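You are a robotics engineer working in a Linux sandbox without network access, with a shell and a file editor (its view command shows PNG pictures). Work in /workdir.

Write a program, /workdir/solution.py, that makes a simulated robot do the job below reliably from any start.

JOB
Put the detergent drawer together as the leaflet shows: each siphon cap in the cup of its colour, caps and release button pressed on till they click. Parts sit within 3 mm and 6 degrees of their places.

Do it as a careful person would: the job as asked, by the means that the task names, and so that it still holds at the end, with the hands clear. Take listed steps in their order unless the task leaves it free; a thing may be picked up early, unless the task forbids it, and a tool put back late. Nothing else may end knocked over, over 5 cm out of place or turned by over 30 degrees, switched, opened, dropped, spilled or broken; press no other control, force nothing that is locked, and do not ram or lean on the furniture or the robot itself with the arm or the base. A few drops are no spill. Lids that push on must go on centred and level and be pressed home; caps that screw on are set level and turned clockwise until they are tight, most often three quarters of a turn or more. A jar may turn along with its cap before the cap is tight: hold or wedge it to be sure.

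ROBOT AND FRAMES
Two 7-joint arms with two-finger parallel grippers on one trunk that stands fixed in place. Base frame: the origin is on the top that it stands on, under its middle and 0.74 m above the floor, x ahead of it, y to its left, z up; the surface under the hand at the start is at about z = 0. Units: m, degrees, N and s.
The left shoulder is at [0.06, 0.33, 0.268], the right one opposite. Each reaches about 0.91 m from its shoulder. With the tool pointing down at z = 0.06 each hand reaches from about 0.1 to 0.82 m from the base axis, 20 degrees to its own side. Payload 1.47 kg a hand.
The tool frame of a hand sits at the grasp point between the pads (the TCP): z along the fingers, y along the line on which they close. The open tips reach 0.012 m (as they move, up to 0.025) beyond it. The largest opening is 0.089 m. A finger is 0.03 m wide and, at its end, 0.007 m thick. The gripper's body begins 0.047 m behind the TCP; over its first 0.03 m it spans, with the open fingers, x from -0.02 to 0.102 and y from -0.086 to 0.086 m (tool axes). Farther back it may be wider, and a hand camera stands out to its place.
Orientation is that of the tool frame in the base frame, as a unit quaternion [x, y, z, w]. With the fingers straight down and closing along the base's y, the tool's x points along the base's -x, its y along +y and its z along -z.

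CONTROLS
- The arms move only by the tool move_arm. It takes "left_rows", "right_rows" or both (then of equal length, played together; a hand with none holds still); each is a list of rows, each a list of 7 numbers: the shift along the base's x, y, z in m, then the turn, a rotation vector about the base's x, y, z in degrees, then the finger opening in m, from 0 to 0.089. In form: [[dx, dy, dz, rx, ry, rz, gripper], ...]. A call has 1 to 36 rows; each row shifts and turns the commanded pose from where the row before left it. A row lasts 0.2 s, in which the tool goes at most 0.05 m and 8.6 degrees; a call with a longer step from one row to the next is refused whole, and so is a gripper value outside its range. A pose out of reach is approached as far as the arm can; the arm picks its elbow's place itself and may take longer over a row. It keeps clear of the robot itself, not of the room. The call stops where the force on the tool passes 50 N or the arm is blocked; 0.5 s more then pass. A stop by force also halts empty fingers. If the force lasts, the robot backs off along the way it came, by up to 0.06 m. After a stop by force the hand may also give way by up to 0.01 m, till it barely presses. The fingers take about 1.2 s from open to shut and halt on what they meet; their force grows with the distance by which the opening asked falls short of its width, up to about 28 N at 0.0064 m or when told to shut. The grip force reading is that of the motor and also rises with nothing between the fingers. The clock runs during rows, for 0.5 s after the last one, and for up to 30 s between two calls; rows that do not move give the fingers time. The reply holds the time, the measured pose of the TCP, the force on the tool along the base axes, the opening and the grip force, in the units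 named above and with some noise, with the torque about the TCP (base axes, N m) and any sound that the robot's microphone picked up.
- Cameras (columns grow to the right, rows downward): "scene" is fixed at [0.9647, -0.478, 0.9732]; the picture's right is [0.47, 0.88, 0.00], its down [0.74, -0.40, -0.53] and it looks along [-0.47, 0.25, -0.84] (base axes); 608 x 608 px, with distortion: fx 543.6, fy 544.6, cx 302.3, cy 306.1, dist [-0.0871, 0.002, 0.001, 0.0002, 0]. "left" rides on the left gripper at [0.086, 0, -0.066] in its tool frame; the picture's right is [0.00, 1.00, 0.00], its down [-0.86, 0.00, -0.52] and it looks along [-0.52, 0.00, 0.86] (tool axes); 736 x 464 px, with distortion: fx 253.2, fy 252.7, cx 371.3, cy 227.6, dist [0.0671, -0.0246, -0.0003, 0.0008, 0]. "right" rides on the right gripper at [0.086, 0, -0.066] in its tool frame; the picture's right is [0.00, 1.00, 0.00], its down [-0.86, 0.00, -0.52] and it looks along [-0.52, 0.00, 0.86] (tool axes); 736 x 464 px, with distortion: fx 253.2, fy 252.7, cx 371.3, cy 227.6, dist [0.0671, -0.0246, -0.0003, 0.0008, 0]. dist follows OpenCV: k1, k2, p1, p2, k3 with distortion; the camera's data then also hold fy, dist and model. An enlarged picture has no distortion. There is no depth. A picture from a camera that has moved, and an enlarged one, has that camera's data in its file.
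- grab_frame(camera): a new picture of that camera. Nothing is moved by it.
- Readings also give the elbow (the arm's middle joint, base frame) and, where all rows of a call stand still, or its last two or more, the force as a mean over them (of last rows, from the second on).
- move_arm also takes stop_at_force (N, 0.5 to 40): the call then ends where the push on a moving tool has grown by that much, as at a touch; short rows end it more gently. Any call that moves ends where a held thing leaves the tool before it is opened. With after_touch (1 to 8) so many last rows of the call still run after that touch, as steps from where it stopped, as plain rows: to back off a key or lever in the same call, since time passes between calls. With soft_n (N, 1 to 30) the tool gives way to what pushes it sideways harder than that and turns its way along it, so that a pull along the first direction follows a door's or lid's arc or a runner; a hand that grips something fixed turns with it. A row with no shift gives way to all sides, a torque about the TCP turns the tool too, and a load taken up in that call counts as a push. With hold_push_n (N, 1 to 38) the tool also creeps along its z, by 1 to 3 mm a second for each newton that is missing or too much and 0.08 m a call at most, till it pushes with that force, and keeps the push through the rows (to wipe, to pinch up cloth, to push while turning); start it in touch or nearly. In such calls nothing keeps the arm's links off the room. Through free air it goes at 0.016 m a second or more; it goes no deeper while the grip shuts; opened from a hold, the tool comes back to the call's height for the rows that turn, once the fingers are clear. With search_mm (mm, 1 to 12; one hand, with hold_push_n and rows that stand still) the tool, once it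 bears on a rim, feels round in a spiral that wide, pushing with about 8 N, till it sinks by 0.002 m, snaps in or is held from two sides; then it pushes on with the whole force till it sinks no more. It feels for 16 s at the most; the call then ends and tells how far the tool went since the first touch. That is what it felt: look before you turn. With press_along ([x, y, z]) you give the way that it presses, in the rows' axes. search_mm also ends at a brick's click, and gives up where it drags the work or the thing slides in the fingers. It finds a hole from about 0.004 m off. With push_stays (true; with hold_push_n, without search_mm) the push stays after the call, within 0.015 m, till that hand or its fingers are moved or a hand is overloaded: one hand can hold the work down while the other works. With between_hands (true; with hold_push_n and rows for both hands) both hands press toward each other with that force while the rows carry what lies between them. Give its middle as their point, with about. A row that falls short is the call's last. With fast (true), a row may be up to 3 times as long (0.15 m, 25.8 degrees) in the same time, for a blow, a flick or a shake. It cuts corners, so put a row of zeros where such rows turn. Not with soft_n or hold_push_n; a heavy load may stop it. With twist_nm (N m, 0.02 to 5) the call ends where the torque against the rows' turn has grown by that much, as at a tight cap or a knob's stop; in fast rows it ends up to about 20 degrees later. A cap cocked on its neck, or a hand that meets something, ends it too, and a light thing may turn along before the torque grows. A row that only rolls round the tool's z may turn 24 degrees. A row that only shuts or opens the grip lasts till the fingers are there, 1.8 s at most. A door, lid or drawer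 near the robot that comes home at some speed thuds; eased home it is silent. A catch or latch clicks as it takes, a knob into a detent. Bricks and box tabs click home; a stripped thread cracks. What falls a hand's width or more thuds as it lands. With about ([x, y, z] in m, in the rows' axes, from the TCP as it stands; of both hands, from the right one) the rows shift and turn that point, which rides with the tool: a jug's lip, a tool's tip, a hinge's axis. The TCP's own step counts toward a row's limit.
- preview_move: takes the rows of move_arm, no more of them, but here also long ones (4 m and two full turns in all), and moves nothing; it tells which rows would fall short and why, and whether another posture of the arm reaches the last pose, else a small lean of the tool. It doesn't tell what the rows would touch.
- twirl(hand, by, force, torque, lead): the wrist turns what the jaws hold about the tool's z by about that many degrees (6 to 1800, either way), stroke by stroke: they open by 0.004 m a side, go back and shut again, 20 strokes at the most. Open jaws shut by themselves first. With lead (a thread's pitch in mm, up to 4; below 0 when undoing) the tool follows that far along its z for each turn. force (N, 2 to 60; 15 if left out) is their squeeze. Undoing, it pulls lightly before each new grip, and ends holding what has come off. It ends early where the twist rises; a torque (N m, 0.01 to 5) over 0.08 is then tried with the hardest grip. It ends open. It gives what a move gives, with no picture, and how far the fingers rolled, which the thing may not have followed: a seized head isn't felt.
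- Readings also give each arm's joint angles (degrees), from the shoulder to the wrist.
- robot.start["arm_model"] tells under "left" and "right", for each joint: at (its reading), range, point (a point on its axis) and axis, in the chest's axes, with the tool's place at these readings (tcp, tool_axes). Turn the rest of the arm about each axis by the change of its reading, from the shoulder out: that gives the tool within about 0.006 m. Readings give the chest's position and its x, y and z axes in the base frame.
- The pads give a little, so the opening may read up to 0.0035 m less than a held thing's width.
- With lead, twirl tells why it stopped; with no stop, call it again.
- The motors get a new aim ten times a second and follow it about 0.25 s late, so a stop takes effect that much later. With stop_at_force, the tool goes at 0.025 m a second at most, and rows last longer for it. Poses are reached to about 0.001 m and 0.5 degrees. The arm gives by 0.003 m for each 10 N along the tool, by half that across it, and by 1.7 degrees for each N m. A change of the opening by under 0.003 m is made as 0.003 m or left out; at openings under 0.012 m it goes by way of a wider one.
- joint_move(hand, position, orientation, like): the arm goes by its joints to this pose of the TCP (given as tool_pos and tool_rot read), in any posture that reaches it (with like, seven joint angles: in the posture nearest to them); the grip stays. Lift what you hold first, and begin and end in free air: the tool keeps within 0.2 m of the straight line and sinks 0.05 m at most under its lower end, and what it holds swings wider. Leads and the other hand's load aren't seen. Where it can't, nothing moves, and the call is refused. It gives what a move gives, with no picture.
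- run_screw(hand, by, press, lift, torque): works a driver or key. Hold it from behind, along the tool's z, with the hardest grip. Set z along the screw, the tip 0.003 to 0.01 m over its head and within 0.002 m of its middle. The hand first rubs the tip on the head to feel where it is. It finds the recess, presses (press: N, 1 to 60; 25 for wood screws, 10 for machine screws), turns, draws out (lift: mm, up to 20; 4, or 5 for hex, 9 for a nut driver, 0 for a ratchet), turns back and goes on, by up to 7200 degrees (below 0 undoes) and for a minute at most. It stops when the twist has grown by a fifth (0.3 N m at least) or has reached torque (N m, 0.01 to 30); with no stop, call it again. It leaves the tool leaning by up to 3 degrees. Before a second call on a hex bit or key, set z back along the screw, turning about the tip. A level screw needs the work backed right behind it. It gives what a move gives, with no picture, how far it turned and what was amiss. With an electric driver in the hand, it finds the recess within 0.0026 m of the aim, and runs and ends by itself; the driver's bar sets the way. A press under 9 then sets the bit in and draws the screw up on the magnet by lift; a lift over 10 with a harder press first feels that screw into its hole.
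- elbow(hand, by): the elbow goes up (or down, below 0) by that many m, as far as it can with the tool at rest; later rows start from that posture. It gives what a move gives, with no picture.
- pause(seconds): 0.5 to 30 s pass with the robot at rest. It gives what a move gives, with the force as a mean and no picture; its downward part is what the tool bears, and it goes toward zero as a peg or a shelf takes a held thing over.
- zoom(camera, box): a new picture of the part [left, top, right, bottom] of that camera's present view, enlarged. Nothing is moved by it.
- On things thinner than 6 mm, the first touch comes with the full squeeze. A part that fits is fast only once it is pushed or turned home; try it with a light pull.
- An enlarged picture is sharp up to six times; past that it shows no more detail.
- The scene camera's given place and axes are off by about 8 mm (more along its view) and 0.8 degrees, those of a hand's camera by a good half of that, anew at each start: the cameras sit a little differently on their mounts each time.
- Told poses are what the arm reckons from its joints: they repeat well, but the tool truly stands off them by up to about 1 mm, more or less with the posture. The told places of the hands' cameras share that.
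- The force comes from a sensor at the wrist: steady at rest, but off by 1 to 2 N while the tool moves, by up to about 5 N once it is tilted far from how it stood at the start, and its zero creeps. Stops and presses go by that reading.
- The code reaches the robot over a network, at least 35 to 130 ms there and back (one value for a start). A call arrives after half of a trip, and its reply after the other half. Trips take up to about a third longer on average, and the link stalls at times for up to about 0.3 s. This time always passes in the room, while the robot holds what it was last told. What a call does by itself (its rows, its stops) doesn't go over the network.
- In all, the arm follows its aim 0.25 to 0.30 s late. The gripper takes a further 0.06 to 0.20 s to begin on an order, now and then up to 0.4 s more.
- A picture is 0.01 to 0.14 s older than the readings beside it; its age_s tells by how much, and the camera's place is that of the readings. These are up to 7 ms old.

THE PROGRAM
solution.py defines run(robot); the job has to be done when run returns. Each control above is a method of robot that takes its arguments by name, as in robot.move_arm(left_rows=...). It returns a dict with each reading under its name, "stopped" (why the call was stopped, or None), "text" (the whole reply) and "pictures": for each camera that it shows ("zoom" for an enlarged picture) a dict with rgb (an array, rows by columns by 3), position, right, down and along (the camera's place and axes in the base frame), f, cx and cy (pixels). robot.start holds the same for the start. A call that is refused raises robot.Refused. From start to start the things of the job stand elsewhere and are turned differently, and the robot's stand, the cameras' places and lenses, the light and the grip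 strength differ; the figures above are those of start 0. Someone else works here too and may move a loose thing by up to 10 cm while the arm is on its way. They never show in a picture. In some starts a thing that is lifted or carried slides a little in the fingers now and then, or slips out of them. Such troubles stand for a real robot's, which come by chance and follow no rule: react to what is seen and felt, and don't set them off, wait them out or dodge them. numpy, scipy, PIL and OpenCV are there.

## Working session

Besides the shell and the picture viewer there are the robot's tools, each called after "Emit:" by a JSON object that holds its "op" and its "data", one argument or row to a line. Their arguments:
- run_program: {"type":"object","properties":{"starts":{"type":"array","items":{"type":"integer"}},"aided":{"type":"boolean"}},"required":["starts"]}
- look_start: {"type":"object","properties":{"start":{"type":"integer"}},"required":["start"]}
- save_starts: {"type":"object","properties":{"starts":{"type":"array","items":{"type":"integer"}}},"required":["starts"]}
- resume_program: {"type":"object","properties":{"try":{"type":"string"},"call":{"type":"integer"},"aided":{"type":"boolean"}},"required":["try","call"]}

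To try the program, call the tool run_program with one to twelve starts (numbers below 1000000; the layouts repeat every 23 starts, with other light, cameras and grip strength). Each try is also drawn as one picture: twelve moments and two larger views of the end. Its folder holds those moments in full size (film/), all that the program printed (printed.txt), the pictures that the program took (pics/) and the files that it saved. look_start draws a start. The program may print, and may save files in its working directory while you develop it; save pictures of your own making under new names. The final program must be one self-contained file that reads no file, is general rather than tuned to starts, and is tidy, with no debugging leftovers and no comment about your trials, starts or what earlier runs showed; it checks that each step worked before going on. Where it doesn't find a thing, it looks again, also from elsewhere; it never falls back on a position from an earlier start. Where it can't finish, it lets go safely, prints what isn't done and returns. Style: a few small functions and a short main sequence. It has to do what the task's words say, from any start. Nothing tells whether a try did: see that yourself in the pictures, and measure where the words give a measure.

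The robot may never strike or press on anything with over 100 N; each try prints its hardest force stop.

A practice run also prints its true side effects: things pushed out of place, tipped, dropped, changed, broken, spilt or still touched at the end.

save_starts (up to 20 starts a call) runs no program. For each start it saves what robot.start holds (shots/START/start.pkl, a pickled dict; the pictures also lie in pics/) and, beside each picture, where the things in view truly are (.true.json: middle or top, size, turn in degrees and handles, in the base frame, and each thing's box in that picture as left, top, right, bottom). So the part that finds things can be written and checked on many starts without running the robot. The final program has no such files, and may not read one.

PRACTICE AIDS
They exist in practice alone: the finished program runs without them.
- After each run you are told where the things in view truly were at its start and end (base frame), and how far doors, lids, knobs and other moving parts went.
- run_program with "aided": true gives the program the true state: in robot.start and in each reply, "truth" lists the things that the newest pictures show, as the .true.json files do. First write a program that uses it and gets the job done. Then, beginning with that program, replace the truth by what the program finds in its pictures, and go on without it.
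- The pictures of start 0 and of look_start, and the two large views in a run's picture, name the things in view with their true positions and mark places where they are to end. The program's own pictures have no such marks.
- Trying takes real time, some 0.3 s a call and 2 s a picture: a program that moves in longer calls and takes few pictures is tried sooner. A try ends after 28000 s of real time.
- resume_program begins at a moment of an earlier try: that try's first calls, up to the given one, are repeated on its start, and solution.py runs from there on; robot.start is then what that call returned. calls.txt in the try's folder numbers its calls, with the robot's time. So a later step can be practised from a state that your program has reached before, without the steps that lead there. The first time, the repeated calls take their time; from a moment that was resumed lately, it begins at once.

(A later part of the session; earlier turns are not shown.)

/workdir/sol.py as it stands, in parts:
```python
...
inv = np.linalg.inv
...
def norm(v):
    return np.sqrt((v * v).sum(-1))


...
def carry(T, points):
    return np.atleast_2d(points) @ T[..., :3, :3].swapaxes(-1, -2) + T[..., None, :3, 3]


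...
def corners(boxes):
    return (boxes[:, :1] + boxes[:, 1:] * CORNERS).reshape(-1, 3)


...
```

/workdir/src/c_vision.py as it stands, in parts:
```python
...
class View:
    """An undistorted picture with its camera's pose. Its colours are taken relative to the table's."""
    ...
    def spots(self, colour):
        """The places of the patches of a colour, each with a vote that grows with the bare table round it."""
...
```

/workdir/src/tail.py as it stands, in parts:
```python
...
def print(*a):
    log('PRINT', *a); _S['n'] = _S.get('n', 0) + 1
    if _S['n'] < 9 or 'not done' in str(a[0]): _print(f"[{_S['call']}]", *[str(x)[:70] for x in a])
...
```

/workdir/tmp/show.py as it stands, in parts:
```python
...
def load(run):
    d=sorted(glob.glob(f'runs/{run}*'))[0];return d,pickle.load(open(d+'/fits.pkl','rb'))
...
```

Emit:
{"op": "run_program", "data": {
  "starts": [318,319],
  "aided": true
}}

```text
start 318: the program ran to its end; ended at 713 s after 462 calls; force stops 0; side effects: none; picture: runs/044_start318/film.png
truly, at the start (base frame, m): detergent drawer middle [0.393, 0.213, 0.023], turned 56.0 degrees; drawer divider middle [0.243, 0.011, 0.036], turned -122.0 degrees; liquid flap middle [0.205, 0.034, 0.035], turned -32.0 degrees; softener cup middle [0.113, 0.092, 0.016], turned 23.0 degrees; bleach cup middle [0.208, 0.262, 0.016], turned -108.0 degrees; cup cover middle [0.385, 0.583, 0.009], turned -161.0 degrees; drawer front middle [0.7, 0.558, 0.029], turned -123.0 degrees; blue siphon cap middle [0.605, 0.352, 0.008], turned -29.0 degrees; green siphon cap middle [0.1, -0.063, 0.008], turned -46.0 degrees; release button middle [0.688, 0.412, 0.009], turned -147.0 degrees; leaflet middle [0.505, 0.024,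 0.133], turned -134.0 degrees; slotted block middle [0.224, 0.022, 0.01], turned -122.0 degrees
truly, at the end (base frame, m): detergent drawer middle [0.396, 0.211, 0.023], turned 55.0 degrees; drawer divider middle [0.399, 0.214, 0.032], turned -125.0 degrees; liquid flap middle [0.446, 0.23, 0.031], turned 56.0 degrees; softener cup middle [0.348, 0.191, 0.02], turned 55.0 degrees; bleach cup middle [0.388, 0.251, 0.02], turned 56.0 degrees; cup cover middle [0.364, 0.217, 0.045], turned 55.0 degrees; drawer front middle [0.334, 0.121, 0.03], turned 55.0 degrees; blue siphon cap middle [0.334, 0.172, 0.03], turned 14.0 degrees; green siphon cap middle [0.396, 0.261, 0.03], turned -31.0 degrees; release button middle [0.416, 0.294, 0.039], turned 51.0 degrees; slotted block middle [0.223, 0.023, 0.01], turned -121.0 degrees; leaflet middle [0.505, 0.024, 0.133], turned -134.0 degrees
[244] green cap: it has slipped out of the fingers
[334] cover: it has slipped out of the fingers
clock 712.0 calls 462 pics 157 cpu 142 wall 2040

start 319: the program ran to its end; ended at 757 s after 466 calls; force stops 0; side effects: none; picture: runs/044_start319/film.png
truly, at the start (base frame, m): detergent drawer middle [0.272, -0.435, 0.023], turned 121.0 degrees; drawer divider middle [0.532, -0.467, 0.036], turned -17.0 degrees; liquid flap middle [0.519, -0.509, 0.035], turned 73.0 degrees; softener cup middle [0.389, -0.347, 0.016], turned 98.0 degrees; bleach cup middle [0.786, -0.532, 0.016], turned 139.0 degrees; cup cover middle [0.169, -0.156, 0.009], turned -31.0 degrees; drawer front middle [0.005, -0.13, 0.029], turned -57.0 degrees; blue siphon cap middle [0.194, -0.051, 0.008], turned 179.0 degrees; green siphon cap middle [0.389, -0.63, 0.008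], turned -131.0 degrees; release button middle [0.178, -0.303, 0.009], turned -118.0 degrees; leaflet middle [0.525, -0.049, 0.133], turned -52.0 degrees; slotted block middle [0.526, -0.488, 0.01], turned -17.0 degrees
truly, at the end (base frame, m): detergent drawer middle [0.274, -0.435, 0.023], turned 122.0 degrees; drawer divider middle [0.272, -0.432, 0.032], turned -58.0 degrees; liquid flap middle [0.276, -0.383, 0.031], turned 121.0 degrees; softener cup middle [0.272, -0.489, 0.02], turned 122.0 degrees; bleach cup middle [0.235, -0.428, 0.02], turned 122.0 degrees; cup cover middle [0.256, -0.464, 0.045], turned 121.0 degrees; drawer front middle [0.331, -0.529, 0.03], turned 122.0 degrees; blue siphon cap middle [0.284, -0.51, 0.03], turned -115.0 degrees; green siphon cap middle [0.228, -0.417, 0.03], turned 44.0 degrees; release button middle [0.205, -0.384, 0.039], turned 136.0 degrees; slotted block middle [0.526, -0.488, 0.01], turned -17.0 degrees
[312] cover: it has slipped out of the fingers
clock 756.0 calls 466 pics 162 cpu 131 wall 2066
```

```bash
cd /workdir; cp sol.py solution.py; grep -A12 "PRESS" runs/044_start318/log.txt | grep "move_arm" | grep -v "n1 d\[0. 0. 0.\]" | cut -c1-230; echo; W=170 tmp/lg 044_start319 0 75 | grep -v "fit drawer\|joint_move" | cut -c1-170 | head -70
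```

```text
[ 211   303  881]  move_arm l n7 d[  0.2   0.5 -51.8] r[-0.   0.2 -0. ] o0.0  -> p [331.5 172.3  82.3] F [ 0.4  0.3 -0.1] w0.0 g22.8 
[ 212   306  888]  move_arm l n17 d[  0.   0. -27.] r[0. 0. 0.] o0.0 stop_at_force=25 -> p [332.7 171.7  76.7] F [ 0.8 -0.4  1.6] w0.0 g22.7 heard: snap / stopped in row 12 (left hand): the force on the tool changed by as much as 
[ 213   307  891]  move_arm l n3 d[ 0.   0.  37.7] r[0. 0. 0.] o0.0  -> p [331.9 173.  114.3] F [0.6 0.5 0. ] w0.0 g22.5 
[ 323   493 1358]  move_arm l n7 d[ -0.2  -0.6 -52.5] r[ 0.1  0.2 -0.1] o0.0  -> p [393.9 260.7  81.3] F [0.5 0.3 0.2] w0.0 g20.6 
[ 324   496 1367]  move_arm l n16 d[  0.    0.  -25.5] r[0. 0. 0.] o0.0 stop_at_force=25 -> p [396.1 260.3  76.9] F [0.5 0.7 2.1] w0.0 g21.5 heard: snap / stopped in row 12 (left hand): the force on the tool changed by as much as 
[ 325   497 1370]  move_arm l n3 d[ 0.   0.  37.4] r[0. 0. 0.] o0.0  -> p [394.  260.1 113.5] F [ 0.3  0.4 -0.5] w0.0 g20.7 
[ 432   671 1875]  move_arm l n7 d[ -0.4  -0.1 -51.9] r[-0.2  0.2  0.1] o0.0  -> p [414.2 293.8  82.6] F [0.9 0.  0. ] w0.0 g21.9 
[ 433   674 1890]  move_arm l n17 d[  0.    0.  -26.5] r[0. 0. 0.] o0.0 stop_at_force=25 -> p [416.1 293.9  76.7] F [0.7 0.9 1.2] w0.0 g22.3 heard: snap / stopped in row 12 (left hand): the force on the tool changed by as much as 
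[ 434   675 1895]  move_arm l n3 d[ 0.   0.  37.7] r[0. 0. 0.] o0.0  -> p [413.9 294.1 114.3] F [ 0.5 -0.3 -0.2] w0.0 g21.5 

[0 0 0] SURVEY
[1 2 4] mv l n5 d[0. 0. 150.1] o89.0 -> p [494.6 -29. 449.8] F [0.4 0. -0.4] w88.8 g0.0 
[4 4 10] mv l n5 d[0. 0. 0.] r[0. 0. 115.] o89.0 -> p [493.7 -29.3 449.] F [0.1 -0.2 0.] w88.8 g0.1 
[7 6 16] mv l n5 d[0. 0. 0.] r[0. 0. 115.] o89.0 -> p [493.9 -29.1 449.] F [0.5 -0.3 0.3] w88.8 g0.2 
[10 6 23] FENCE
[10 6 23] -> [445.5 -119.6 0.] -51.71416186771704
[10 6 24] PARK
[13 21 51] CALIBRATE
[13 21 51] FACE [530.2 -469. 18.] 260
[14 24 57] IDENTIFY ['drawer'] [530.2 -469. 18.]
[15 24 59] rec drawer nothing
[15 24 59] IDENTIFY ['drawer'] [270.8 -432.9 18.]
[16 24 60] rec drawer q0.94 e1387 c[268.4 -433.4 20.6] yaw121.2 z[-0.0, 0.0, 1.0] ERR[-3.6 1.6 -2.4] yaw121.0 tilt0
[16 24 60] FACE [268.4 -433.4 20.6] 170 135.2
[18 28 69] FACE [268.4 -433.4 20.6] 170 225.2
[20 34 82] FACE [268.4 -433.4 20.6] 170 315.2
[22 37 89] FACE [268.4 -433.4 20.6] 170 405.2
[24 41 97] mount [2.79, -1.94, -3.16] [-0.14, 0.07, -0.0] [270.9 -429.7 -0.]
[24 41 97] MEASURE_LEAFLET
[24 41 97] FACE [414.1 -144.4 0.] 300
[26 44 104] fit leaflet q1.00 e465 c[512.1 -61.7 131.6] yaw-52.0 z[0.39, 0.31, 0.87] d[6.2 10.1 -0.] r[-0.1 0.1 -0.3] ERR[-12.9 -12.7 -1.4] yaw-52.0 tilt0
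[26 44 104] FENCE
[26 44 104] -> [451.3 -109.5 0.1] -51.97798617182153
[26 44 104] FACE [530.5 -468.9 18.] 260
[27 48 110] IDENTIFY ['divider', 'cover', 'front'] [530.5 -468.9 18.]
[28 48 112] rec divider q0.78 e295 c[533. -465.1 35.5] yaw163.3 z[0.0, 0.0, 1.0] ERR[1. 1.9 -0.5] yaw-17.0 tilt0
[28 48 113] rec cover q0.37 e-166 c[501.8 -449.8 20.] yaw163.1 z[0.25, 0.82, -0.51] ERR[332.8 -293.8 11.] yaw-31.0 tilt0
[28 48 114] rec front q0.58 e92 c[507.6 -447.2 29.1] yaw-106.7 z[-0.0, -0.01, 1.0] ERR[502.6 -317.2 0.1] yaw-57.0 tilt0
[28 48 114] FACE [169.2 -167.3 18.] 260
[29 54 124] IDENTIFY ['cover', 'front'] [169.2 -167.3 18.]
[30 54 127] rec cover q0.94 e614 c[169.9 -153.3 9.5] yaw-30.4 z[-0.0, 0.0, 1.0] ERR[0.9 2.7 0.5] yaw-31.0 tilt0
[30 54 128] rec front q0.49 e-14 c[170.7 -151.8 13.6] yaw-121.3 z[0.51, 0.86, -0.0] ERR[165.7 -21.8 -15.4] yaw-57.0 tilt0
[30 54 128] FACE [620.5 55.9 18.] 260
[32 64 152] IDENTIFY ['front'] [620.5 55.9 18.]
[33 64 154] rec front nothing
[33 64 154] FACE [-32.4 -311.8 18.] 260
[35 75 178] IDENTIFY ['front'] [-32.4 -311.8 18.]
[36 75 181] rec front nothing
[36 75 181] FACE [524.8 -512.1 18.] 260
[38 80 191] IDENTIFY ['flap'] [524.8 -512.1 18.]
[39 80 193] rec flap q0.93 e106 c[519.9 -507. 34.4] yaw163.3 z[-0.0, -0.0, 1.0] ERR[0.9 2. -0.6] yaw73.0 tilt0
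[39 80 193] IDENTIFY ['blue cup', 'blue cap'] [386.3 -345.5 18.]
[40 80 195] rec blue cup q0.97 e637 c[389.2 -345.5 15.7] yaw98.5 z[-0.0, 0.0, 1.0] ERR[0.2 1.5 -0.3] yaw98.0 tilt0
[40 80 195] rec blue cap q0.50 e0 c[378. -302.7 7.8] yaw-173.4 z[0.99, 0.15, 0.0] ERR[184. -251.7 -0.2] yaw179.0 tilt90
[40 80 195] FACE [198.1 -57.4 18.] 260
[41 84 201] IDENTIFY ['blue cap'] [198.1 -57.4 18.]
[42 84 204] rec blue cap q0.92 e139 c[195.5 -48.7 8.5] yaw-0.6 z[1.0, -0.0, -0.0] ERR[1.5 2.3 0.5] yaw179.0 tilt90
[42 84 204] FACE [777.4 -531.7 18.] 260
[44 90 212] IDENTIFY ['green cup', 'green cap'] [777.4 -531.7 18.]
[45 90 215] rec green cup q0.98 e408 c[786.1 -529.5 15.5] yaw139.5 z[0.0, -0.0, 1.0] ERR[0.1 2.5 -0.5] yaw139.0 tilt0
[45 90 215] rec green cap q0.69 e56 c[808.2 -542.7 8.2] yaw-129.8 z[-0.65, -0.76, -0.0] ERR[419.2 87.3 0.2] yaw-131.0 tilt90
[45 90 215] FACE [388.6 -628.4 18.] 260
[46 93 222] IDENTIFY ['green cap'] [388.6 -628.4 18.]
[47 93 224] rec green cap q0.93 e127 c[389.6 -627.6 8.8] yaw50.6 z[0.65, 0.76, -0.0] ERR[0.6 2.4 0.8] yaw-131.0 tilt90
[47 93 224] FACE [183.4 -301.9 18.] 260
[48 97 230] IDENTIFY ['button'] [183.4 -301.9 18.]
[49 97 233] rec button q0.99 e102 c[178.4 -300.7 9.5] yaw-116.0 z[0.46, 0.89, 0.0] ERR[0.4 2.3 0.5] yaw-118.0 tilt90
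[49 97 233] LOOK_ROUND front 0
[49 97 233] FACE [310. -165. 0.] 330 0.3
[51 100 240] FACE [310. -165. 0.] 330 180.3
[54 105 253] FACE [-33.8 -309.2 18.] 230 199.4
[55 109 260] IDENTIFY ['front'] [-33.8 -309.2 18.]
[56 109 262] rec front q0.50 e2 c[-77.3 -359.6 13.] yaw-21.8 z[0.7, 0.71, 0.0] ERR[-82.3 -229.6 -16.] yaw-57.0 tilt0
[56 109 262] FACE [369. -577.2 18.] 230 18.6
[58 115 273] IDENTIFY ['front'] [369. -577.2 18.]
[59 115 276] rec front nothing
[59 115 276] FACE [353. -659.9 18.] 230 239.3
[60 120 284] IDENTIFY ['front'] [353. -659.9 18.]
[61 120 287] rec front nothing
[61 120 287] LOOK_ROUND front 1
```

```bash
cd /workdir; awk '{printf "%s:%s%s ", $1,$2,substr($4,1,1)}' runs/043_start318/calls.txt | fold -w 220; echo; ls runs/043_start318/pics/*.png | xargs -n1 basename | tr '\n' ' ' | cut -c1-400
```

```text
1:1.7m 2:1.8z 3:1.9z 4:3.5m 5:3.6z 6:3.7z 7:5.3m 8:5.4z 9:5.5z 10:5.6z 11:13.5j 12:15.1j 13:17.3j 14:17.7z 15:20.7j 16:21.1z 17:24.1j 18:24.4z 19:26.5j 20:26.8z 21:32.4j 22:32.7z 23:34.4j 24:34.8z 25:37.1j 26:37.5z 27:41
.8j 28:42.2z 29:45.6j 30:47.0j 31:47.3z 32:47.7z 33:50.4j 34:50.8z 35:53.8j 36:56.0j 37:56.3z 38:57.1z 39:58.3z 40:61.2j 41:62.8j 42:63.2z 43:70.7j 44:72.2j 45:73.5j 46:73.8z 47:74.2p 48:75.8m 49:75.8z 50:77.7m 51:79.1m 
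52:80.9m 53:80.9z 54:83.5j 55:83.9z 56:84.1z 57:86.2m 58:86.2z 59:86.4z 60:87.3m 61:91.9m 62:96.5m 63:96.5z 64:97.6m 65:98.8m 66:100.4m 67:100.5z 68:100.7z 69:104.6j 70:104.9z 71:105.2p 72:106.8m 73:106.8z 74:108.7m 75:1
10.1m 76:111.9m 77:111.9z 78:114.6j 79:115.0z 80:115.1z 81:116.4m 82:116.5z 83:116.8z 84:118.5m 85:118.5z 86:118.8z 87:119.6m 88:127.4m 89:127.5z 90:128.8m 91:130.2m 92:131.8m 93:131.9z 94:132.3z 95:136.4j 96:136.8z 97:1
38.1p 98:140.1m 99:140.1z 100:142.2m 101:143.4m 102:145.4m 103:145.4z 104:147.6j 105:148.0z 106:148.2z 107:149.3m 108:149.4z 109:149.7z 110:150.9m 111:156.7m 112:162.3m 113:162.4z 114:163.8m 115:165.5m 116:167.3m 117:167
.4z 118:167.7z 119:170.5j 120:170.8z 121:171.8p 122:173.8m 123:173.9z 124:176.0m 125:177.2m 126:179.4m 127:179.4z 128:182.5j 129:182.8z 130:187.3m 131:187.3z 132:188.5m 133:190.4m 134:191.4m 135:193.1m 136:195.1m 137:197
.9j 138:198.2z 139:198.9p 140:200.9m 141:201.0z 142:203.2m 143:204.4m 144:206.4m 145:206.5z 146:210.5j 147:210.8z 148:211.2z 149:212.3m 150:212.4z 151:212.7z 152:213.7m 153:219.4m 154:225.3m 155:225.4z 156:226.6m 157:228
.4m 158:230.2m 159:230.2z 160:230.6z 161:234.8j 162:236.7j 163:237.0z 164:237.3p 165:239.7m 166:239.7z 167:241.6m 168:243.0m 169:245.2m 170:245.2z 171:249.8j 172:251.9j 173:252.3z 174:256.4m 175:256.4z 176:257.5m 177:259
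.0m 178:260.0m 179:261.8m 180:263.6m 181:267.4j 182:267.8z 183:268.1p 184:269.8m 185:269.9z 186:271.9m 187:273.3m 188:275.4m 189:275.5z 190:278.1j 191:278.4z 192:278.9z 193:280.5m 194:280.6z 195:281.1z 196:281.9m 197:285
.9m 198:286.0z 199:287.6m 200:289.0m 201:290.8m 202:290.8z 203:291.2z 204:293.3m 205:294.2j 206:296.5m 207:299.4m 208:300.6m 209:302.8m 210:307.2j 211:307.5z 212:307.8p 213:310.2m 214:310.2z 215:312.1m 216:313.5m 217:315
.7m 218:315.7z 219:320.5j 220:320.9z 221:324.9m 222:325.0z 223:326.0m 224:328.0m 225:329.0m 226:331.0m 227:332.9m 228:337.7j 229:339.1j 230:339.4z 231:339.7p 232:342.1m 233:342.2z 234:343.0m 235:344.8m 236:346.2m 237:348
.4m 238:348.4z 239:356.0j 240:357.7j 241:359.1j 242:359.4z 243:363.6m 244:363.6z 245:364.7m 246:366.3m 247:367.5m 248:369.3m 249:370.9m 250:379.0j 251:380.2j 252:380.5z 253:380.9p 254:382.8m 255:382.9z 256:385.0m 257:386
.4m 258:388.4m 259:388.4z 260:391.1j 261:391.4z 262:392.0z 263:394.3m 264:394.4z 265:395.0z 266:395.9m 267:399.9m 268:399.9z 269:401.1m 270:402.4m 271:404.2m 272:404.3z 273:404.8z 274:407.0m 275:407.9j 276:410.1m 277:413
.2m 278:414.4m 279:416.4m 280:419.7j 281:420.1z 282:421.2p 283:424.4m 284:424.4z 285:426.3m 286:427.7m 287:429.7m 288:429.8z 289:432.4j 290:432.7z 291:433.3z 292:434.4m 293:434.5z 294:435.0z 295:436.0m 296:440.3m 297:441
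.5m 298:442.6m 299:444.4m 300:445.6j 301:446.0z 302:449.6j 303:450.0z 304:452.0j 305:452.3z 306:469.6z 307:470.2z 308:477.1j 309:477.5z 310:477.8p 311:480.2m 312:480.3z 313:482.4m 314:483.7m 315:485.7m 316:485.8z 317:491
.1j 318:491.5z 319:495.2m 320:495.2z 321:496.3m 322:498.1m 323:499.3m 324:501.3m 325:503.1m 326:507.0j 327:508.4j 328:508.7z 329:509.1p 330:511.4m 331:511.5z 332:513.4m 333:514.7m 334:516.9m 335:517.0z 336:525.1j 337:526
.8j 338:527.1z 339:531.2m 340:531.3z 341:532.3m 342:533.9m 343:534.9m 344:536.9m 345:538.6m 346:542.6j 347:542.9z 348:543.2p 349:545.3m 350:545.4z 351:547.2m 352:548.4m 353:550.4m 354:550.5z 355:552.2j 356:552.5z 357:553
.0z 358:554.2m 359:554.3z 360:554.8z 361:555.6m 362:558.1m 363:561.1m 364:561.9m 365:563.5m 366:563.5z 367:565.1m 368:566.5m 369:568.3m 370:568.4z 371:568.8z 372:570.9m 373:571.8j 374:574.1m 375:577.2m 376:578.4m 377:580
.3m 378:583.8j 379:584.2z 380:584.9p 381:586.5m 382:586.6z 383:588.6m 384:589.8m 385:591.8m 386:591.9z 387:594.1j 388:596.1j 389:596.5z 390:597.0z 391:598.4m 392:598.4z 393:598.9z 394:599.9m 395:602.5m 396:605.5m 397:606
.3m 398:610.6m 399:610.7z 400:611.8m 401:613.0m 402:614.6m 403:614.7z 404:615.1z 405:617.4m 406:618.7j 407:620.8m 408:623.3m 409:624.5m 410:626.4m 
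000_left.png 000_right.png 000_scene.png 002_zoom.png 003_zoom.png 005_zoom.png 006_zoom.png 009_zoom.png 010_zoom.png 011_zoom.png 016_zoom.png 019_zoom.png 021_zoom.png 024_zoom.png 027_zoom.png 029_zoom.png 031_zoom.png 034_zoom.png 038_zoom.png 039_zoom.png 041_zoom.png 046_zoom.png 047_zoom.png 048_zoom.png 052_zoom.png 057_zoom.png 061_zoom.png 066_zoom.png 068_zoom.png 069_zoom.png 072_zoom
```

```bash
cd /workdir; W=170 tmp/lg 044_start319 61 85 | grep -v "fit drawer\|joint_move" | cut -c1-170 | head -30; grep -n "^def \|^class \|    def " src/c_vision.py; sed -n '/^def likely_spots/,/^def /p' src/c_vision.py; sed -n '/^class View/,/^def /p' src/c_vision.py; grep " zoom" runs/044_start319/log.txt | head -40 | cut -c1-70 | paste - - 
```

```text
[61 120 287] rec front nothing
[61 120 287] LOOK_ROUND front 1
[61 120 287] FACE [310. -165. 0.] 330 -74.9
[63 125 297] FACE [310. -165. 0.] 330 150.1
[66 131 314] FACE [-59.1 -262.7 18.] 200 297.0
[68 139 331] IDENTIFY ['front'] [-59.1 -262.7 18.]
[69 139 334] rec front nothing
[69 139 334] FACE [388.8 -358.2 18.] 200 196.5
[71 148 354] IDENTIFY ['front'] [388.8 -358.2 18.]
[72 148 356] rec front nothing
[72 148 356] FACE [71.6 -183.8 18.] 200 160.3
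[73 152 361] IDENTIFY ['front'] [71.6 -183.8 18.]
[74 152 364] rec front q0.86 e204 c[6.3 -129. 28.4] yaw-57.0 z[-0.0, 0.0, -1.0] ERR[1.3 1. -0.6] yaw-57.0 tilt0
[74 152 365] FIT_PART divider
[74 152 365] PICK_UP
[74 152 365] APPROACH
[75 158 376] LOOK divider
[75 158 376] IDENTIFY ['divider'] [533. -465.1 35.5]
[76 158 378] rec divider q0.98 e420 c[532.9 -465.2 35.1] yaw163.3 z[-0.0, 0.0, 1.0] ERR[0.9 1.8 -0.9] yaw-17.0 tilt0
[76 158 378] fit divider q0.98 e418 c[532.9 -465.3 34.8] yaw163.3 z[-0.0, 0.0, 1.0] d[-0.1 -0.2 -0.7] r[-0.1 -0.1 0.1] ERR[0.9 1.7 -1.2] yaw-17.0 tilt0
[76 158 379] fit divider q0.98 e421 c[532.9 -465.3 34.9] yaw163.3 z[-0.0, 0.0, 1.0] d[-0.1 -0.1 -0.6] r[-0.1 -0. 0.] ERR[0.9 1.7 -1.1] yaw-17.0 tilt0
[78 161 382] mv r n4 d[-0.6 -0.2 -38.6] r[0.1 -0.1 -0.3] o40.0 -> p [532.3 -467.4 96.3] F [0.2 0.1 0.1] w39.6 g0.1 
[79 161 383] fit divider q0.95 e395 c[532.8 -465.1 35.] yaw-16.7 z[-0.0, 0.0, 1.0] d[-0.1 0.1 0.1] r[0.1 -0. -0.] ERR[0.8 1.9 -1.] yaw-17.0 tilt0
[80 163 387] mv r n6 d[-0.3 -0.1 -21.4] r[0.1 -0.1 0.2] o40.0 saf=5 -> p [531.7 -467.2 74.4] F [0. -0.1 0.2] w39.6 g0.0 
[81 164 391] mv r n1 d[0. 0. 0.] o0.0 -> p [531.8 -467.2 74.8] F [0.3 -0.1 1.2] w32.0 g27.6 
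[82 166 398] mv r n6 d[0. 0. 83.2] o0.0 -> p [532.4 -467.2 157.7] F [0.1 -0.1 -0.4] w32.0 g27.8 
[83 166 400] fit divider q0.94 e448 c[533.4 -465.2 117.9] yaw-16.7 z[-0.0, 0.0, 1.0] d[0.1 -0.7 0.1] r[-0.5 0.2 0.3] ERR[0.4 1.8 -1.1] yaw-17.0 tilt0
[83 166 400] grasp w 32.0 cost 2.5 onward 1.2 lean 0.0
[83 166 400] INSERT divider
[84 168 409] LINE_UP divider [0. 0. 46.]
20:class View:
23:    def __init__(self, picture, mount, cast):
34:    def leave_out(self, solids, within=np.inf):
37:    def project(self, points):
41:    def on_level(self, pixel, height):
46:    def scale(self, point):
49:    def sample(self, image, pixels):
54:    def outline(self, solids, within=np.inf):
67:    def shows(self, colour):
83:    def spots(self, colour):
95:def colour_cast(views):
105:def likely_spots(views, colour):
115:def anneal(score, first, scatters, count=500):
125:def find_leaflet(views):
136:    def score(rows, stage):
145:def find_table(views, leaflet):
150:    def border(frame, side, span, nearest):
165:def guesses(view, thing, spot, others):
200:class Edges:
203:    def __init__(self, view, thing, T, others):
224:    def slopes(self, about):
232:    def peaks(self, reach):
237:        def read(image, aside):
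250:def fit(views, thing, T, spread, others=(), axes=np.eye(3)):
275:            def score(steps, stage):
292:def convincing(found):
297:def best_fit(view, thing, tries, others, axes=np.eye(3)):
309:def recognise(views, thing, spot, spread, others):
315:class Search:
318:    def __init__(self, views, part, spot, others):
330:    def at(self, chart, points):
334:    def shade(self, eye):
344:    def edge_distances(self, view):
364:    def landed(self, T):
369:    def nudged(self, T, shift, turn):
375:    def score(self, T, blur, rows):
390:    def candidates(self, count=16000):
414:def unearth(views, part, spot, others):
def likely_spots(views, colour):
    """The places where the views show patches of a colour, with their votes, the likeliest first."""
    spots = np.array([spot for view in views for spot in view.spots(colour)]).reshape(-1, 4)
    while len(spots):
        near = norm(spots[:, None, :2] - spots[:, :2]) < 40
        group = near[(near @ spots[:, 3]).argmax()]
        yield np.average(spots[group, :3], 0, spots[group, 3]), spots[group, 3].sum()
        spots = spots[~group]


def anneal(score, first, scatters, count=500):
class View:
    """An undistorted picture with its camera's pose. Its colours are taken relative to the table's."""

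    def __init__(self, picture, mount, cast):
        self.told = pose(1000 * np.asarray(picture['position']))
        self.told[:3, :3] = np.transpose([picture['right'], picture['down'], picture['along']])
        self.T = self.told @ mount
        self.focal, self.middle = picture['f'], np.array([picture['cx'], picture['cy']])
        self.rgb = cv2.GaussianBlur(picture['rgb'].astype('f4'), (0, 0), .8)
        self.size = np.array(self.rgb.shape[1::-1])
        self.chroma = np.log((self.rgb[..., ::2] + 4) / (self.rgb[..., 1:2] + 4))
        self.cast, self.colours = cast, {}
        self.clear = np.ones(self.size[::-1], bool)

    def leave_out(self, solids, within=np.inf):
        self.clear &= ~self.outline(solids, within)

    def project(self, points):
        local = carry(inv(self.T), points)
        return self.focal * local[..., :2] / np.maximum(local[..., 2:], 5) + self.middle

    def on_level(self, pixel, height):
        """Where the pixel's ray comes down to that height."""
        ray = self.T[:3, :3] @ [*(pixel - self.middle) / self.focal, 1]
        return self.T[:3, 3] + ray * (height - self.T[2, 3]) / min(ray[2], -1e-3)

    def scale(self, point):
        return self.focal / max(5, carry(inv(self.T), point)[0, 2])

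    def sample(self, image, pixels):
        """The image's values at the pixels; 0 beyond its border."""
        x, y = np.moveaxis(np.clip(np.rint(pixels), 0, self.size - 1).astype(int), -1, 0)
        return image[y, x] * (abs(pixels - self.size / 2) < self.size / 2 - 2).all(-1)

    def outline(self, solids, within=np.inf):
        """The pixels that are covered by those convex solids that begin within a distance."""
        mask = np.zeros(self.size[::-1], 'u1')
        for points in solids:
            depths = carry(inv(self.T), points)[:, 2:] - 15
            ahead = depths[:, 0] > 0
            if ahead.any() and depths.min() < within - 15:
                shares = (depths[ahead] / (depths[ahead] - depths[~ahead].T))[..., None]
                cuts = points[ahead, None] * (1 - shares) + points[~ahead] * shares
                pixels = self.project(np.vstack([points[ahead], *cuts]))
                cv2.fillConvexPoly(mask, cv2.convexHull(pixels.astype('i4')), 1)
        return mask > 0

    def shows(self, colour):
        """How far each pixel has a colour, from 0 to 1."""
        if colour not in self.colours:
            chroma, lit = np.float32(self.chroma - self.cast), self.rgb.max(2)
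            if colour == 'table':
                share = (lit > 30) & (abs(chroma @ BROWN - 1.2) < .55) & (abs(chroma @ ASIDE) < .065)
            elif colour == 'white':
                grey = (lit > 50) & (chroma @ BROWN > -.9) & (abs(chroma @ ASIDE) < .12)
                share = np.clip(1.25 - chroma @ BROWN / .7, 0, 1) * grey
            else:
                hue, least = HUES[colour]
                along = chroma @ pose(turn=hue * Z)[:2, 0]
                share = (lit > 25) & (along > least) & (along > .88 * norm(chroma))
            self.colours[colour] = np.float32(share)
        return self.colours[colour]

    def spots(self, colour):
        """The places of the patches of a colour, each with a vote that grows with the bare table round it."""
        _, labels, stats, middles = cv2.connectedComponentsWithStats(np.uint8((self.shows(colour) > .5) & self.clear))
        for label in np.flatnonzero(stats[1:, 4] > 12) + 1:
            place = self.on_level(middles[label], 18)
            area = stats[label, 4] / self.scale(place) ** 2
            if (700 if colour == 'white' else 80) < area < 40000 and norm(place[:2]) < 1150:
                near, far = (cv2.dilate(np.uint8(labels == label), np.ones((k, k))) for k in (7, 13))
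                border = (far > near) & self.clear
                yield [*place, .1 + self.shows('table')[border].sum() / (border.sum() + 20)]


def colour_cast(views):
[   2     2    6]  zoom left pic 1 [  0   0 736 464]	[   3     2    7]  zoom right pic 2 [  0   0 736 464]
[   5     4   11]  zoom left pic 3 [  0   0 736 464]	[   6     4   12]  zoom right pic 4 [  0   0 736 464]
[   8     6   18]  zoom left pic 5 [  0   0 736 464]	[   9     6   19]  zoom right pic 6 [  0   0 736 464]
[  10     6   20]  zoom scene pic 7 [  0   0 608 608]	[  15    24   58]  zoom right pic 8 [159   0 584 268]
[  16    24   60]  zoom right pic 9 [ 88 145 382 331]	[  18    28   69]  zoom right pic 10 [149   0 660 323]
[  20    34   82]  zoom right pic 11 [173  29 594 295]	[  22    37   89]  zoom right pic 12 [149   0 660 322]
[  24    41   97]  zoom right pic 13 [174  31 593 295]	[  26    44  104]  zoom right pic 14 [  0   0 736 464]
[  28    48  111]  zoom right pic 15 [238  63 501 229]	[  30    54  126]  zoom right pic 16 [260  81 475 216]
[  33    64  153]  zoom right pic 17 [219  47 511 231]	[  36    75  180]  zoom right pic 18 [231  48 512 226]
[  39    80  193]  zoom right pic 19 [279  91 460 205]	[  40    80  194]  zoom right pic 20 [ 74  57 304 202]
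[  42    84  204]  zoom right pic 21 [298 108 438 196]	[  45    90  214]  zoom right pic 22 [294 106 439 198]
[  47    93  224]  zoom right pic 23 [299 108 440 197]	[  49    97  232]  zoom right pic 24 [308 115 430 192]
[  51   100  240]  zoom right pic 25 [  0   0 736 464]	[  53   105  251]  zoom right pic 26 [  0   0 736 464]
[  54   105  252]  zoom scene pic 27 [  0   0 608 608]	[  56   109  261]  zoom right pic 28 [247  81 494 237]
[  59   115  275]  zoom right pic 29 [253  82 483 227]	[  61   120  286]  zoom right pic 30 [209  47 526 247]
[  63   125  297]  zoom right pic 31 [  0   0 736 464]	[  65   131  312]  zoom right pic 32 [  0   0 736 464]
[  66   131  314]  zoom scene pic 33 [  0   0 608 608]	[  69   139  333]  zoom right pic 34 [239  84 507 253]
[  72   148  355]  zoom right pic 35 [245  85 491 240]	[  74   152  363]  zoom right pic 36 [239  82 504 249]
[  76   158  378]  zoom right pic 37 [ 69   0 603 336]	[  79   161  383]  zoom right pic 38 [144 112 585 390]
[  83   166  400]  zoom right pic 39 [105 114 622 439]	[  85   168  412]  zoom right pic 40 [192  77 554 306]
```

```bash
cd /workdir; cat tmp/show.py; python3 tmp/show.py 044_start319 1,2,3,4,5,6,7,25,26,31,32,36
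```

```text
# show.py RUN pic[,pic...] : fits of these pictures, drawn over them
from common import *
def load(run):
    d=sorted(glob.glob(f'runs/{run}*'))[0];return d,pickle.load(open(d+'/fits.pkl','rb'))
def get_view(d,F,n):
    v=F['views'][n];files=sorted(glob.glob(d+'/pics/*_zoom.png'),key=lambda f:int(f.split('/')[-1].split('_')[0]));rgb=cv2.imread(files[n-1])[...,::-1]
    T=v['told'];view=View(dict(position=T[:3,3]/1000,right=T[:3,0],down=T[:3,1],along=T[:3,2],f=v['f'],cx=v['mid'][0],cy=v['mid'][1],rgb=rgb),inv(T)@v['T'],v['cast'])
    view.clear=np.unpackbits(v['clear'])[:rgb.shape[0]*rgb.shape[1]].reshape(rgb.shape[:2])>0;view.raw=rgb;view.truth=v['truth'];return view
def context(f,P):
    for n,T in f['others'].items(): P[n].T=T
    t=P[f['name']];t.T=f['own'];t.riders=[P[r] for r in f['riders']];return t,[P[n] for n in f['others']]
if __name__=='__main__':
    d,F=load(sys.argv[1]);P=allparts();ims=[]
    for n in map(int,sys.argv[2].split(',')):
        if n not in F['views']: ims.append(cv2.imread(sorted(glob.glob(d+'/pics/*_zoom.png'),key=lambda f:int(f.split('/')[-1].split('_')[0]))[n-1])[...,::-1]);continue
        v=get_view(d,F,n);im=np.ascontiguousarray(v.raw.copy());best={}
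        if len(sys.argv)>3: im[~v.clear]=im[~v.clear]//2+np.array([40,0,40],'u1')
        for f in F['fits']:
            if f['pic']==n and f['name'] in P and (f['name'] not in best or f['out'][2]>best[f['name']]['out'][2]): best[f['name']]=f
        for k,(name,f) in enumerate(best.items()):
            t,o=context(f,P);overlay(v,t,f['out'][0],im,[(255,0,255),(255,255,0),(0,255,255)][k%3],o);cv2.putText(im,f"{n} {name} {f['out'][1]:.2f}",(5,20+20*k),0,.6,(255,255,0),2)
        ims.append(im)
    ims=[cv2.resize(np.ascontiguousarray(i),(736,464)) for i in ims]+[np.zeros((464,736,3),'u1')]*(len(ims)%2 if len(ims)>1 else 0)
    cv2.imwrite('tmp/v.png',(np.vstack([np.hstack(ims[k:k+2]) for k in range(0,len(ims),2)]))[...,::-1])
```

View /workdir/tmp/v.png

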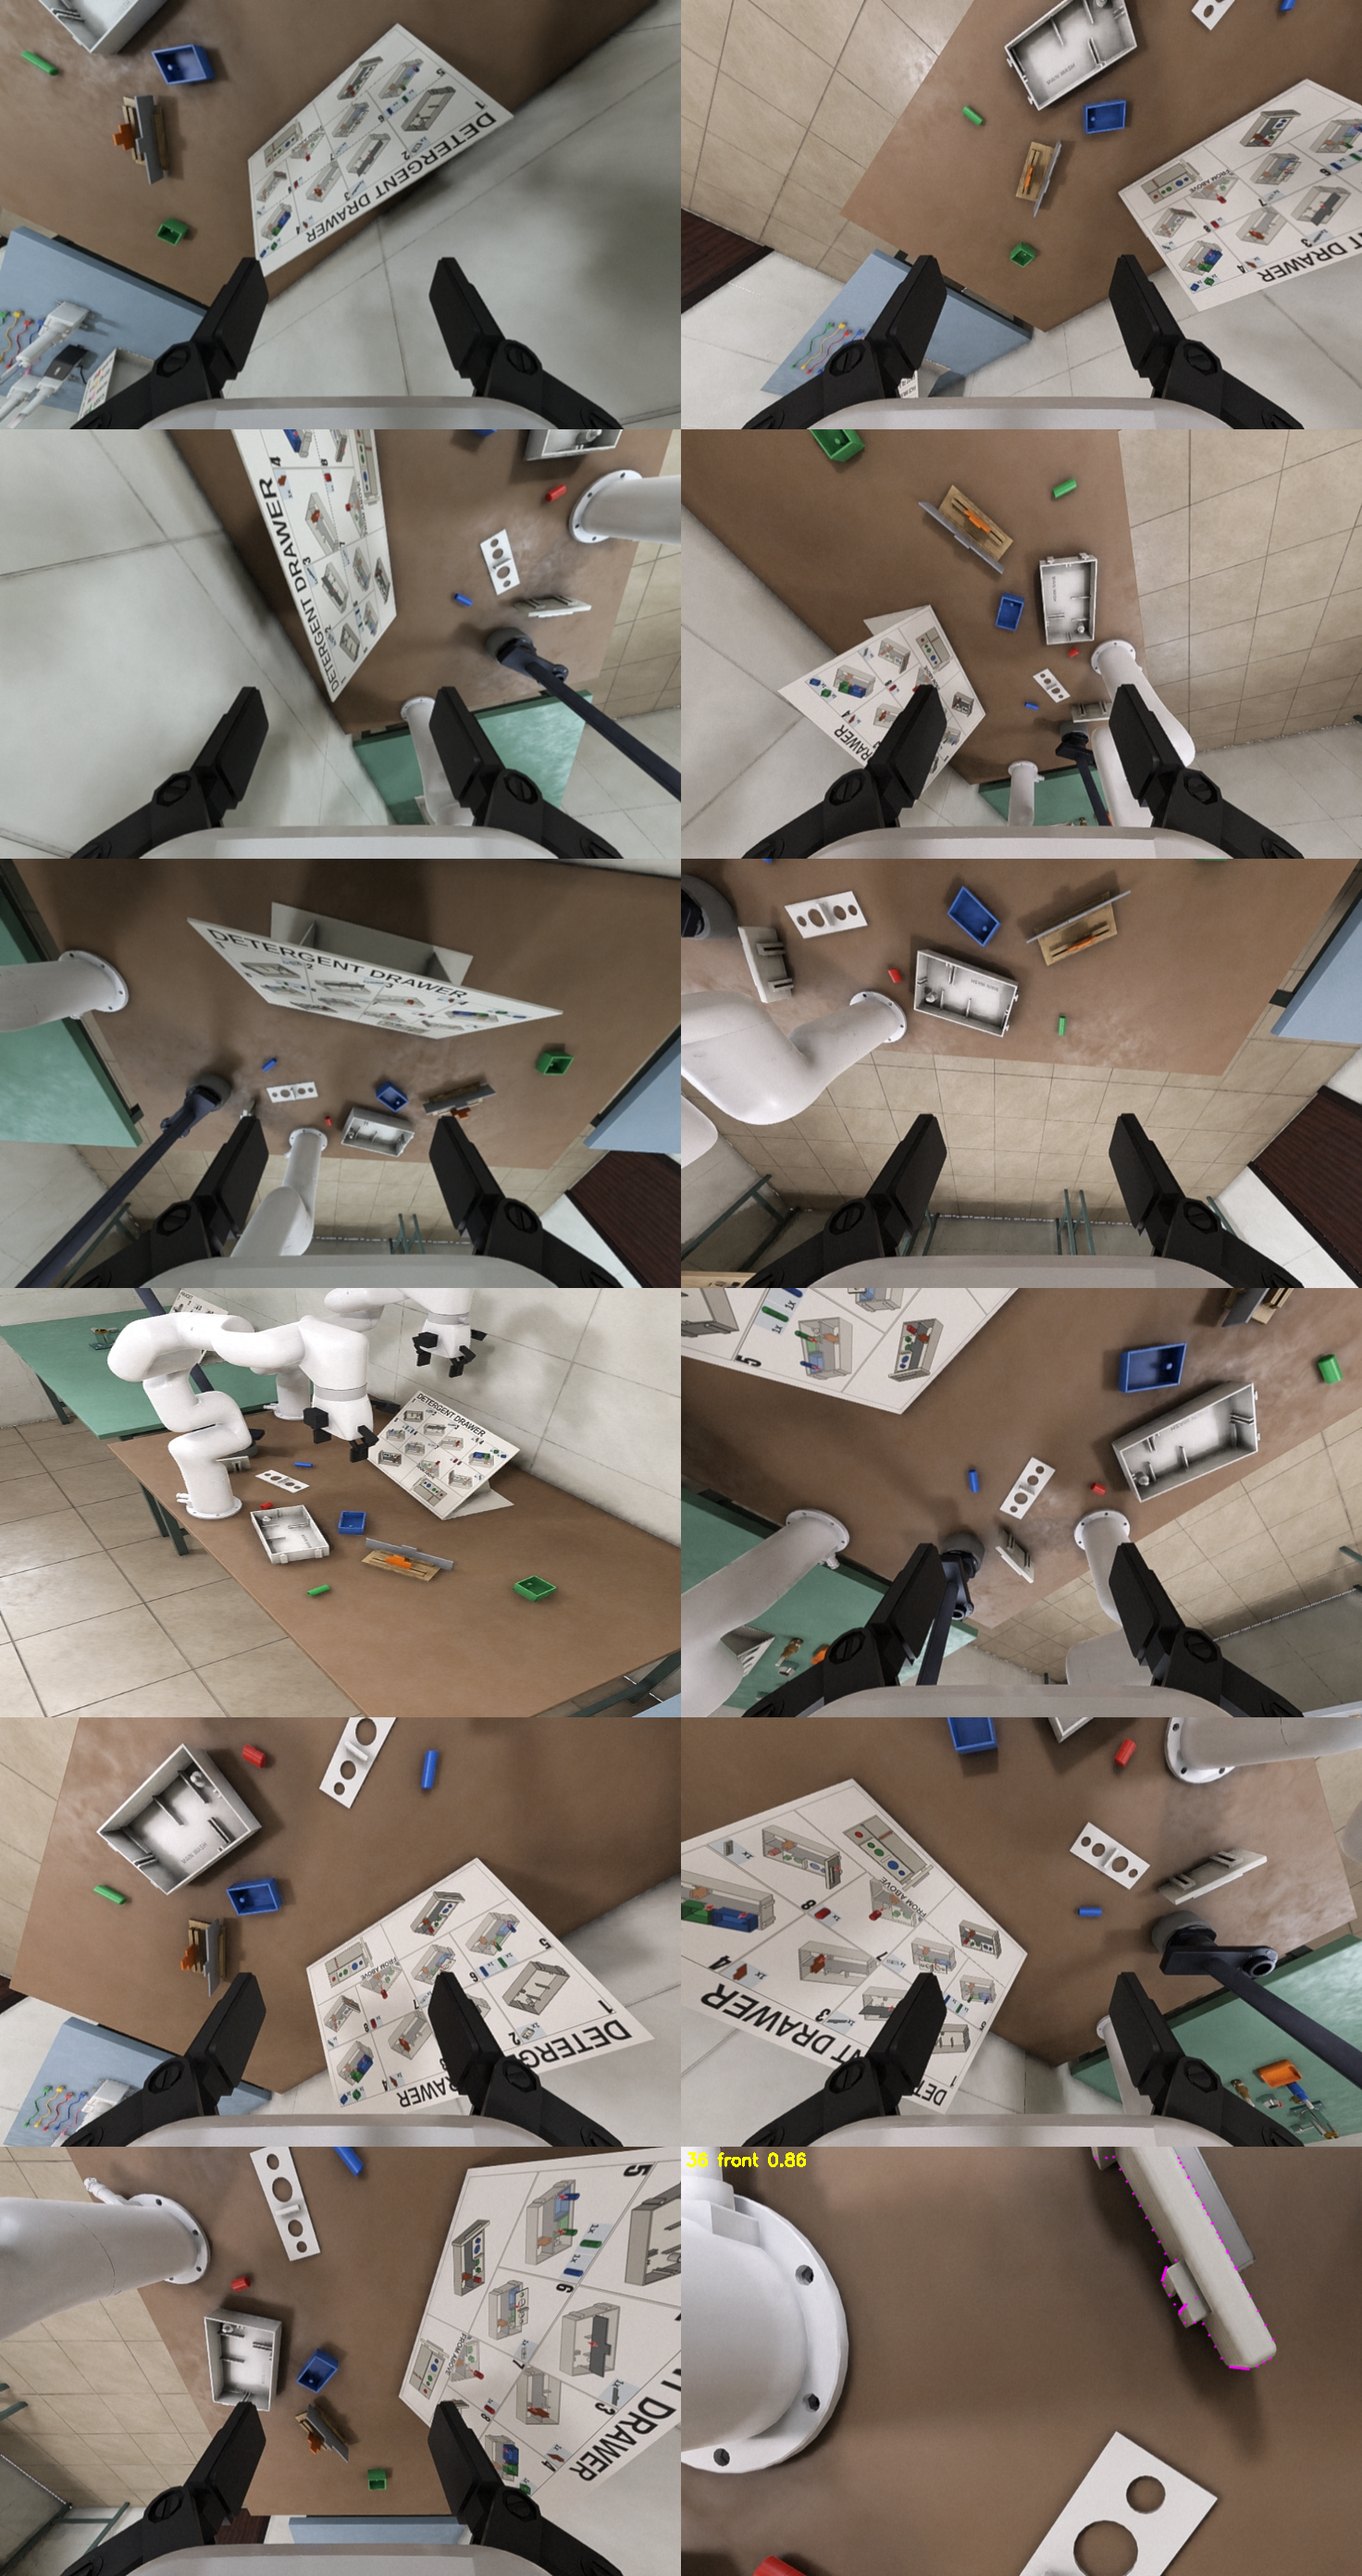

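```bash
cd /workdir; sed -n '/^def find_table/,/^def guesses/p' src/c_vision.py; cat > tmp/t.py <<'EOF'
from common import *
import json
def picview(d,n,cast=0):
    files=sorted(glob.glob(d+'/pics/*_zoom.png'),key=lambda f:int(f.split('/')[-1].split('_')[0])); f=files[n-1]
    j=json.load(open(f[:-4]+'.json')); j['rgb']=cv2.imread(f)[...,::-1]; return View(j,np.eye(4),cast)
d='runs/044_start319'
st=pickle.load(open(sorted(glob.glob(d+'/state_*.pkl'),key=lambda f:int(f.split('_')[-1][:-4]))[0],'rb'))['bench']
frame,top=st['bench']['table']; print(corners(top)[[0,-1]], carry(inv(frame),np.array([5,-130,18.])))
for n,a in ((3,'idle'),(4,'arm'),(6,'arm'),(25,'arm'),(31,'arm')):
    v=picview(d,n,st[a]['cast']); print(n,[np.round(s).tolist() for s in v.spots('white') if norm(np.array(s[:2])-[5,-130])<200])
for d in sorted(glob.glob('runs/04[14]_start*')+glob.glob('runs/036_start*')):
    fs=sorted(glob.glob(d+'/state_*.pkl'),key=lambda f:int(f.split('_')[-1][:-4]))
    if not fs: continue
    st=pickle.load(open(fs[0],'rb'))['bench']
    frame,top=st['bench']['table']; b=corners(top)[[0,-1]][:,:2]
    ins=min((top[0,1]-abs(carry(inv(frame),t[0]['T'][:3,3])[0]-top[0,0]))[:2].min() for t in st['things'].values())
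    print(d[5:],int(d.split('start')[1])%23,b.round().ravel(),(b[1]-b[0]).round(),round(ins))
EOF
python3 tmp/t.py
```

```text
def find_table(views, leaflet):
    """The table's frame, turned about as the leaflet is, and the box of its top in that frame."""
    signs = [(2 * view.shows('table') - 1) * view.clear for view in views]
    along, beside = np.linspace(-1, 1, 31)[:, None, None] * X, np.array([-45, -25, -10, 10, 25, 45])

    def border(frame, side, span, nearest):
        """How clearly the table ends on one side, and how far off."""
        distances = nearest + np.arange(0, 640, 8)
        points = carry(frame @ pose(turn=side * Z), span * along + (distances[:, None, None] + beside)[..., None] * Y)
        seen = sum(view.sample(sign, view.project(points)) for view, sign in zip(views, signs))
        scores = np.clip(seen, -2, 2).sum(1) @ -np.sign(beside)
        return scores.max(), distances[scores.argmax()]

    frames = leaflet @ pose(turn=np.arange(-30, 31, 1.5)[:, None] * Z)
    frame = max(frames, key=lambda T: border(T, 0, 650, 150)[0] + border(T, 180, 650, 250)[0])
    sides = (90, 250, 400), (-90, 250, 400), (180, 650, 250), (0, 650, 150)
    left, right, front, back = (border(frame, *side)[1] for side in sides)
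    return frame, as_boxes([(-left, right, -front, back, 0, 0)])


def guesses(view, thing, spot, others):
[[-648. -514.    0.]
 [ 800.  334.    0.]] [[-300.12 -322.56   18.  ]]
3 []
4 [[184.0, -168.0, 18.0, 1.0]]
6 [[176.0, -162.0, 18.0, 1.0]]
25 []
31 [[182.0, -159.0, 18.0, 1.0]]
036_start231 1 [-600. -498.  824.  342.] [1424.  840.] 180
036_start241 11 [-728. -522.  728.  310.] [1456.  832.] 96
036_start242 12 [-624. -498.  824.  342.] [1448.  840.] 109
036_start244 14 [-728. -506.  712.  334.] [1440.  840.] 192
036_start245 15 [-688. -522.  744.  310.] [1432.  832.] 184
036_start246 16 [-784. -522.  664.  326.] [1448.  848.] 184
036_start247 17 [-760. -530.  680.  318.] [1440.  848.] 208
036_start248 18 [-696. -490.  728.  350.] [1424.  840.] 163
036_start249 19 [-816. -522.  624.  318.] [1440.  840.] 140
036_start250 20 [-648. -530.  808.  326.] [1456.  856.] 103
036_start251 21 [-688. -546.  760.  310.] [1448.  856.] 75
041_start231 1 [-608. -506.  808.  342.] [1416.  848.] 184
041_start244 14 [-728. -506.  712.  342.] [1440.  848.] 192
041_start248 18 [-696. -490.  720.  350.] [1416.  840.] 164
041_start252 22 [-680. -538.  744.  294.] [1424.  832.] 164
041_start253 0 [-624. -514.  816.  342.] [1440.  856.] 126
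041_start254 1 [-608. -498.  816.  342.] [1424.  840.] 170
041_start255 2 [-720. -546.  720.  302.] [1440.  848.] 176
041_start256 3 [-560. -498.  896.  350.] [1456.  848.] 199
041_start257 4 [-560. -498.  880.  350.] [1440.  848.] 174
041_start258 5 [-744. -530.  696.  326.] [1440.  856.] 6
041_start259 6 [-712. -538.  704.  294.] [1416.  832.] 137
041_start260 7 [-736. -498.  704.  358.] [1440.  856.] 190
044_start318 19 [-832. -522.  648.  334.] [1480.  856.] 142
044_start319 20 [-648. -514.  800.  334.] [1448.  848.] 97
```

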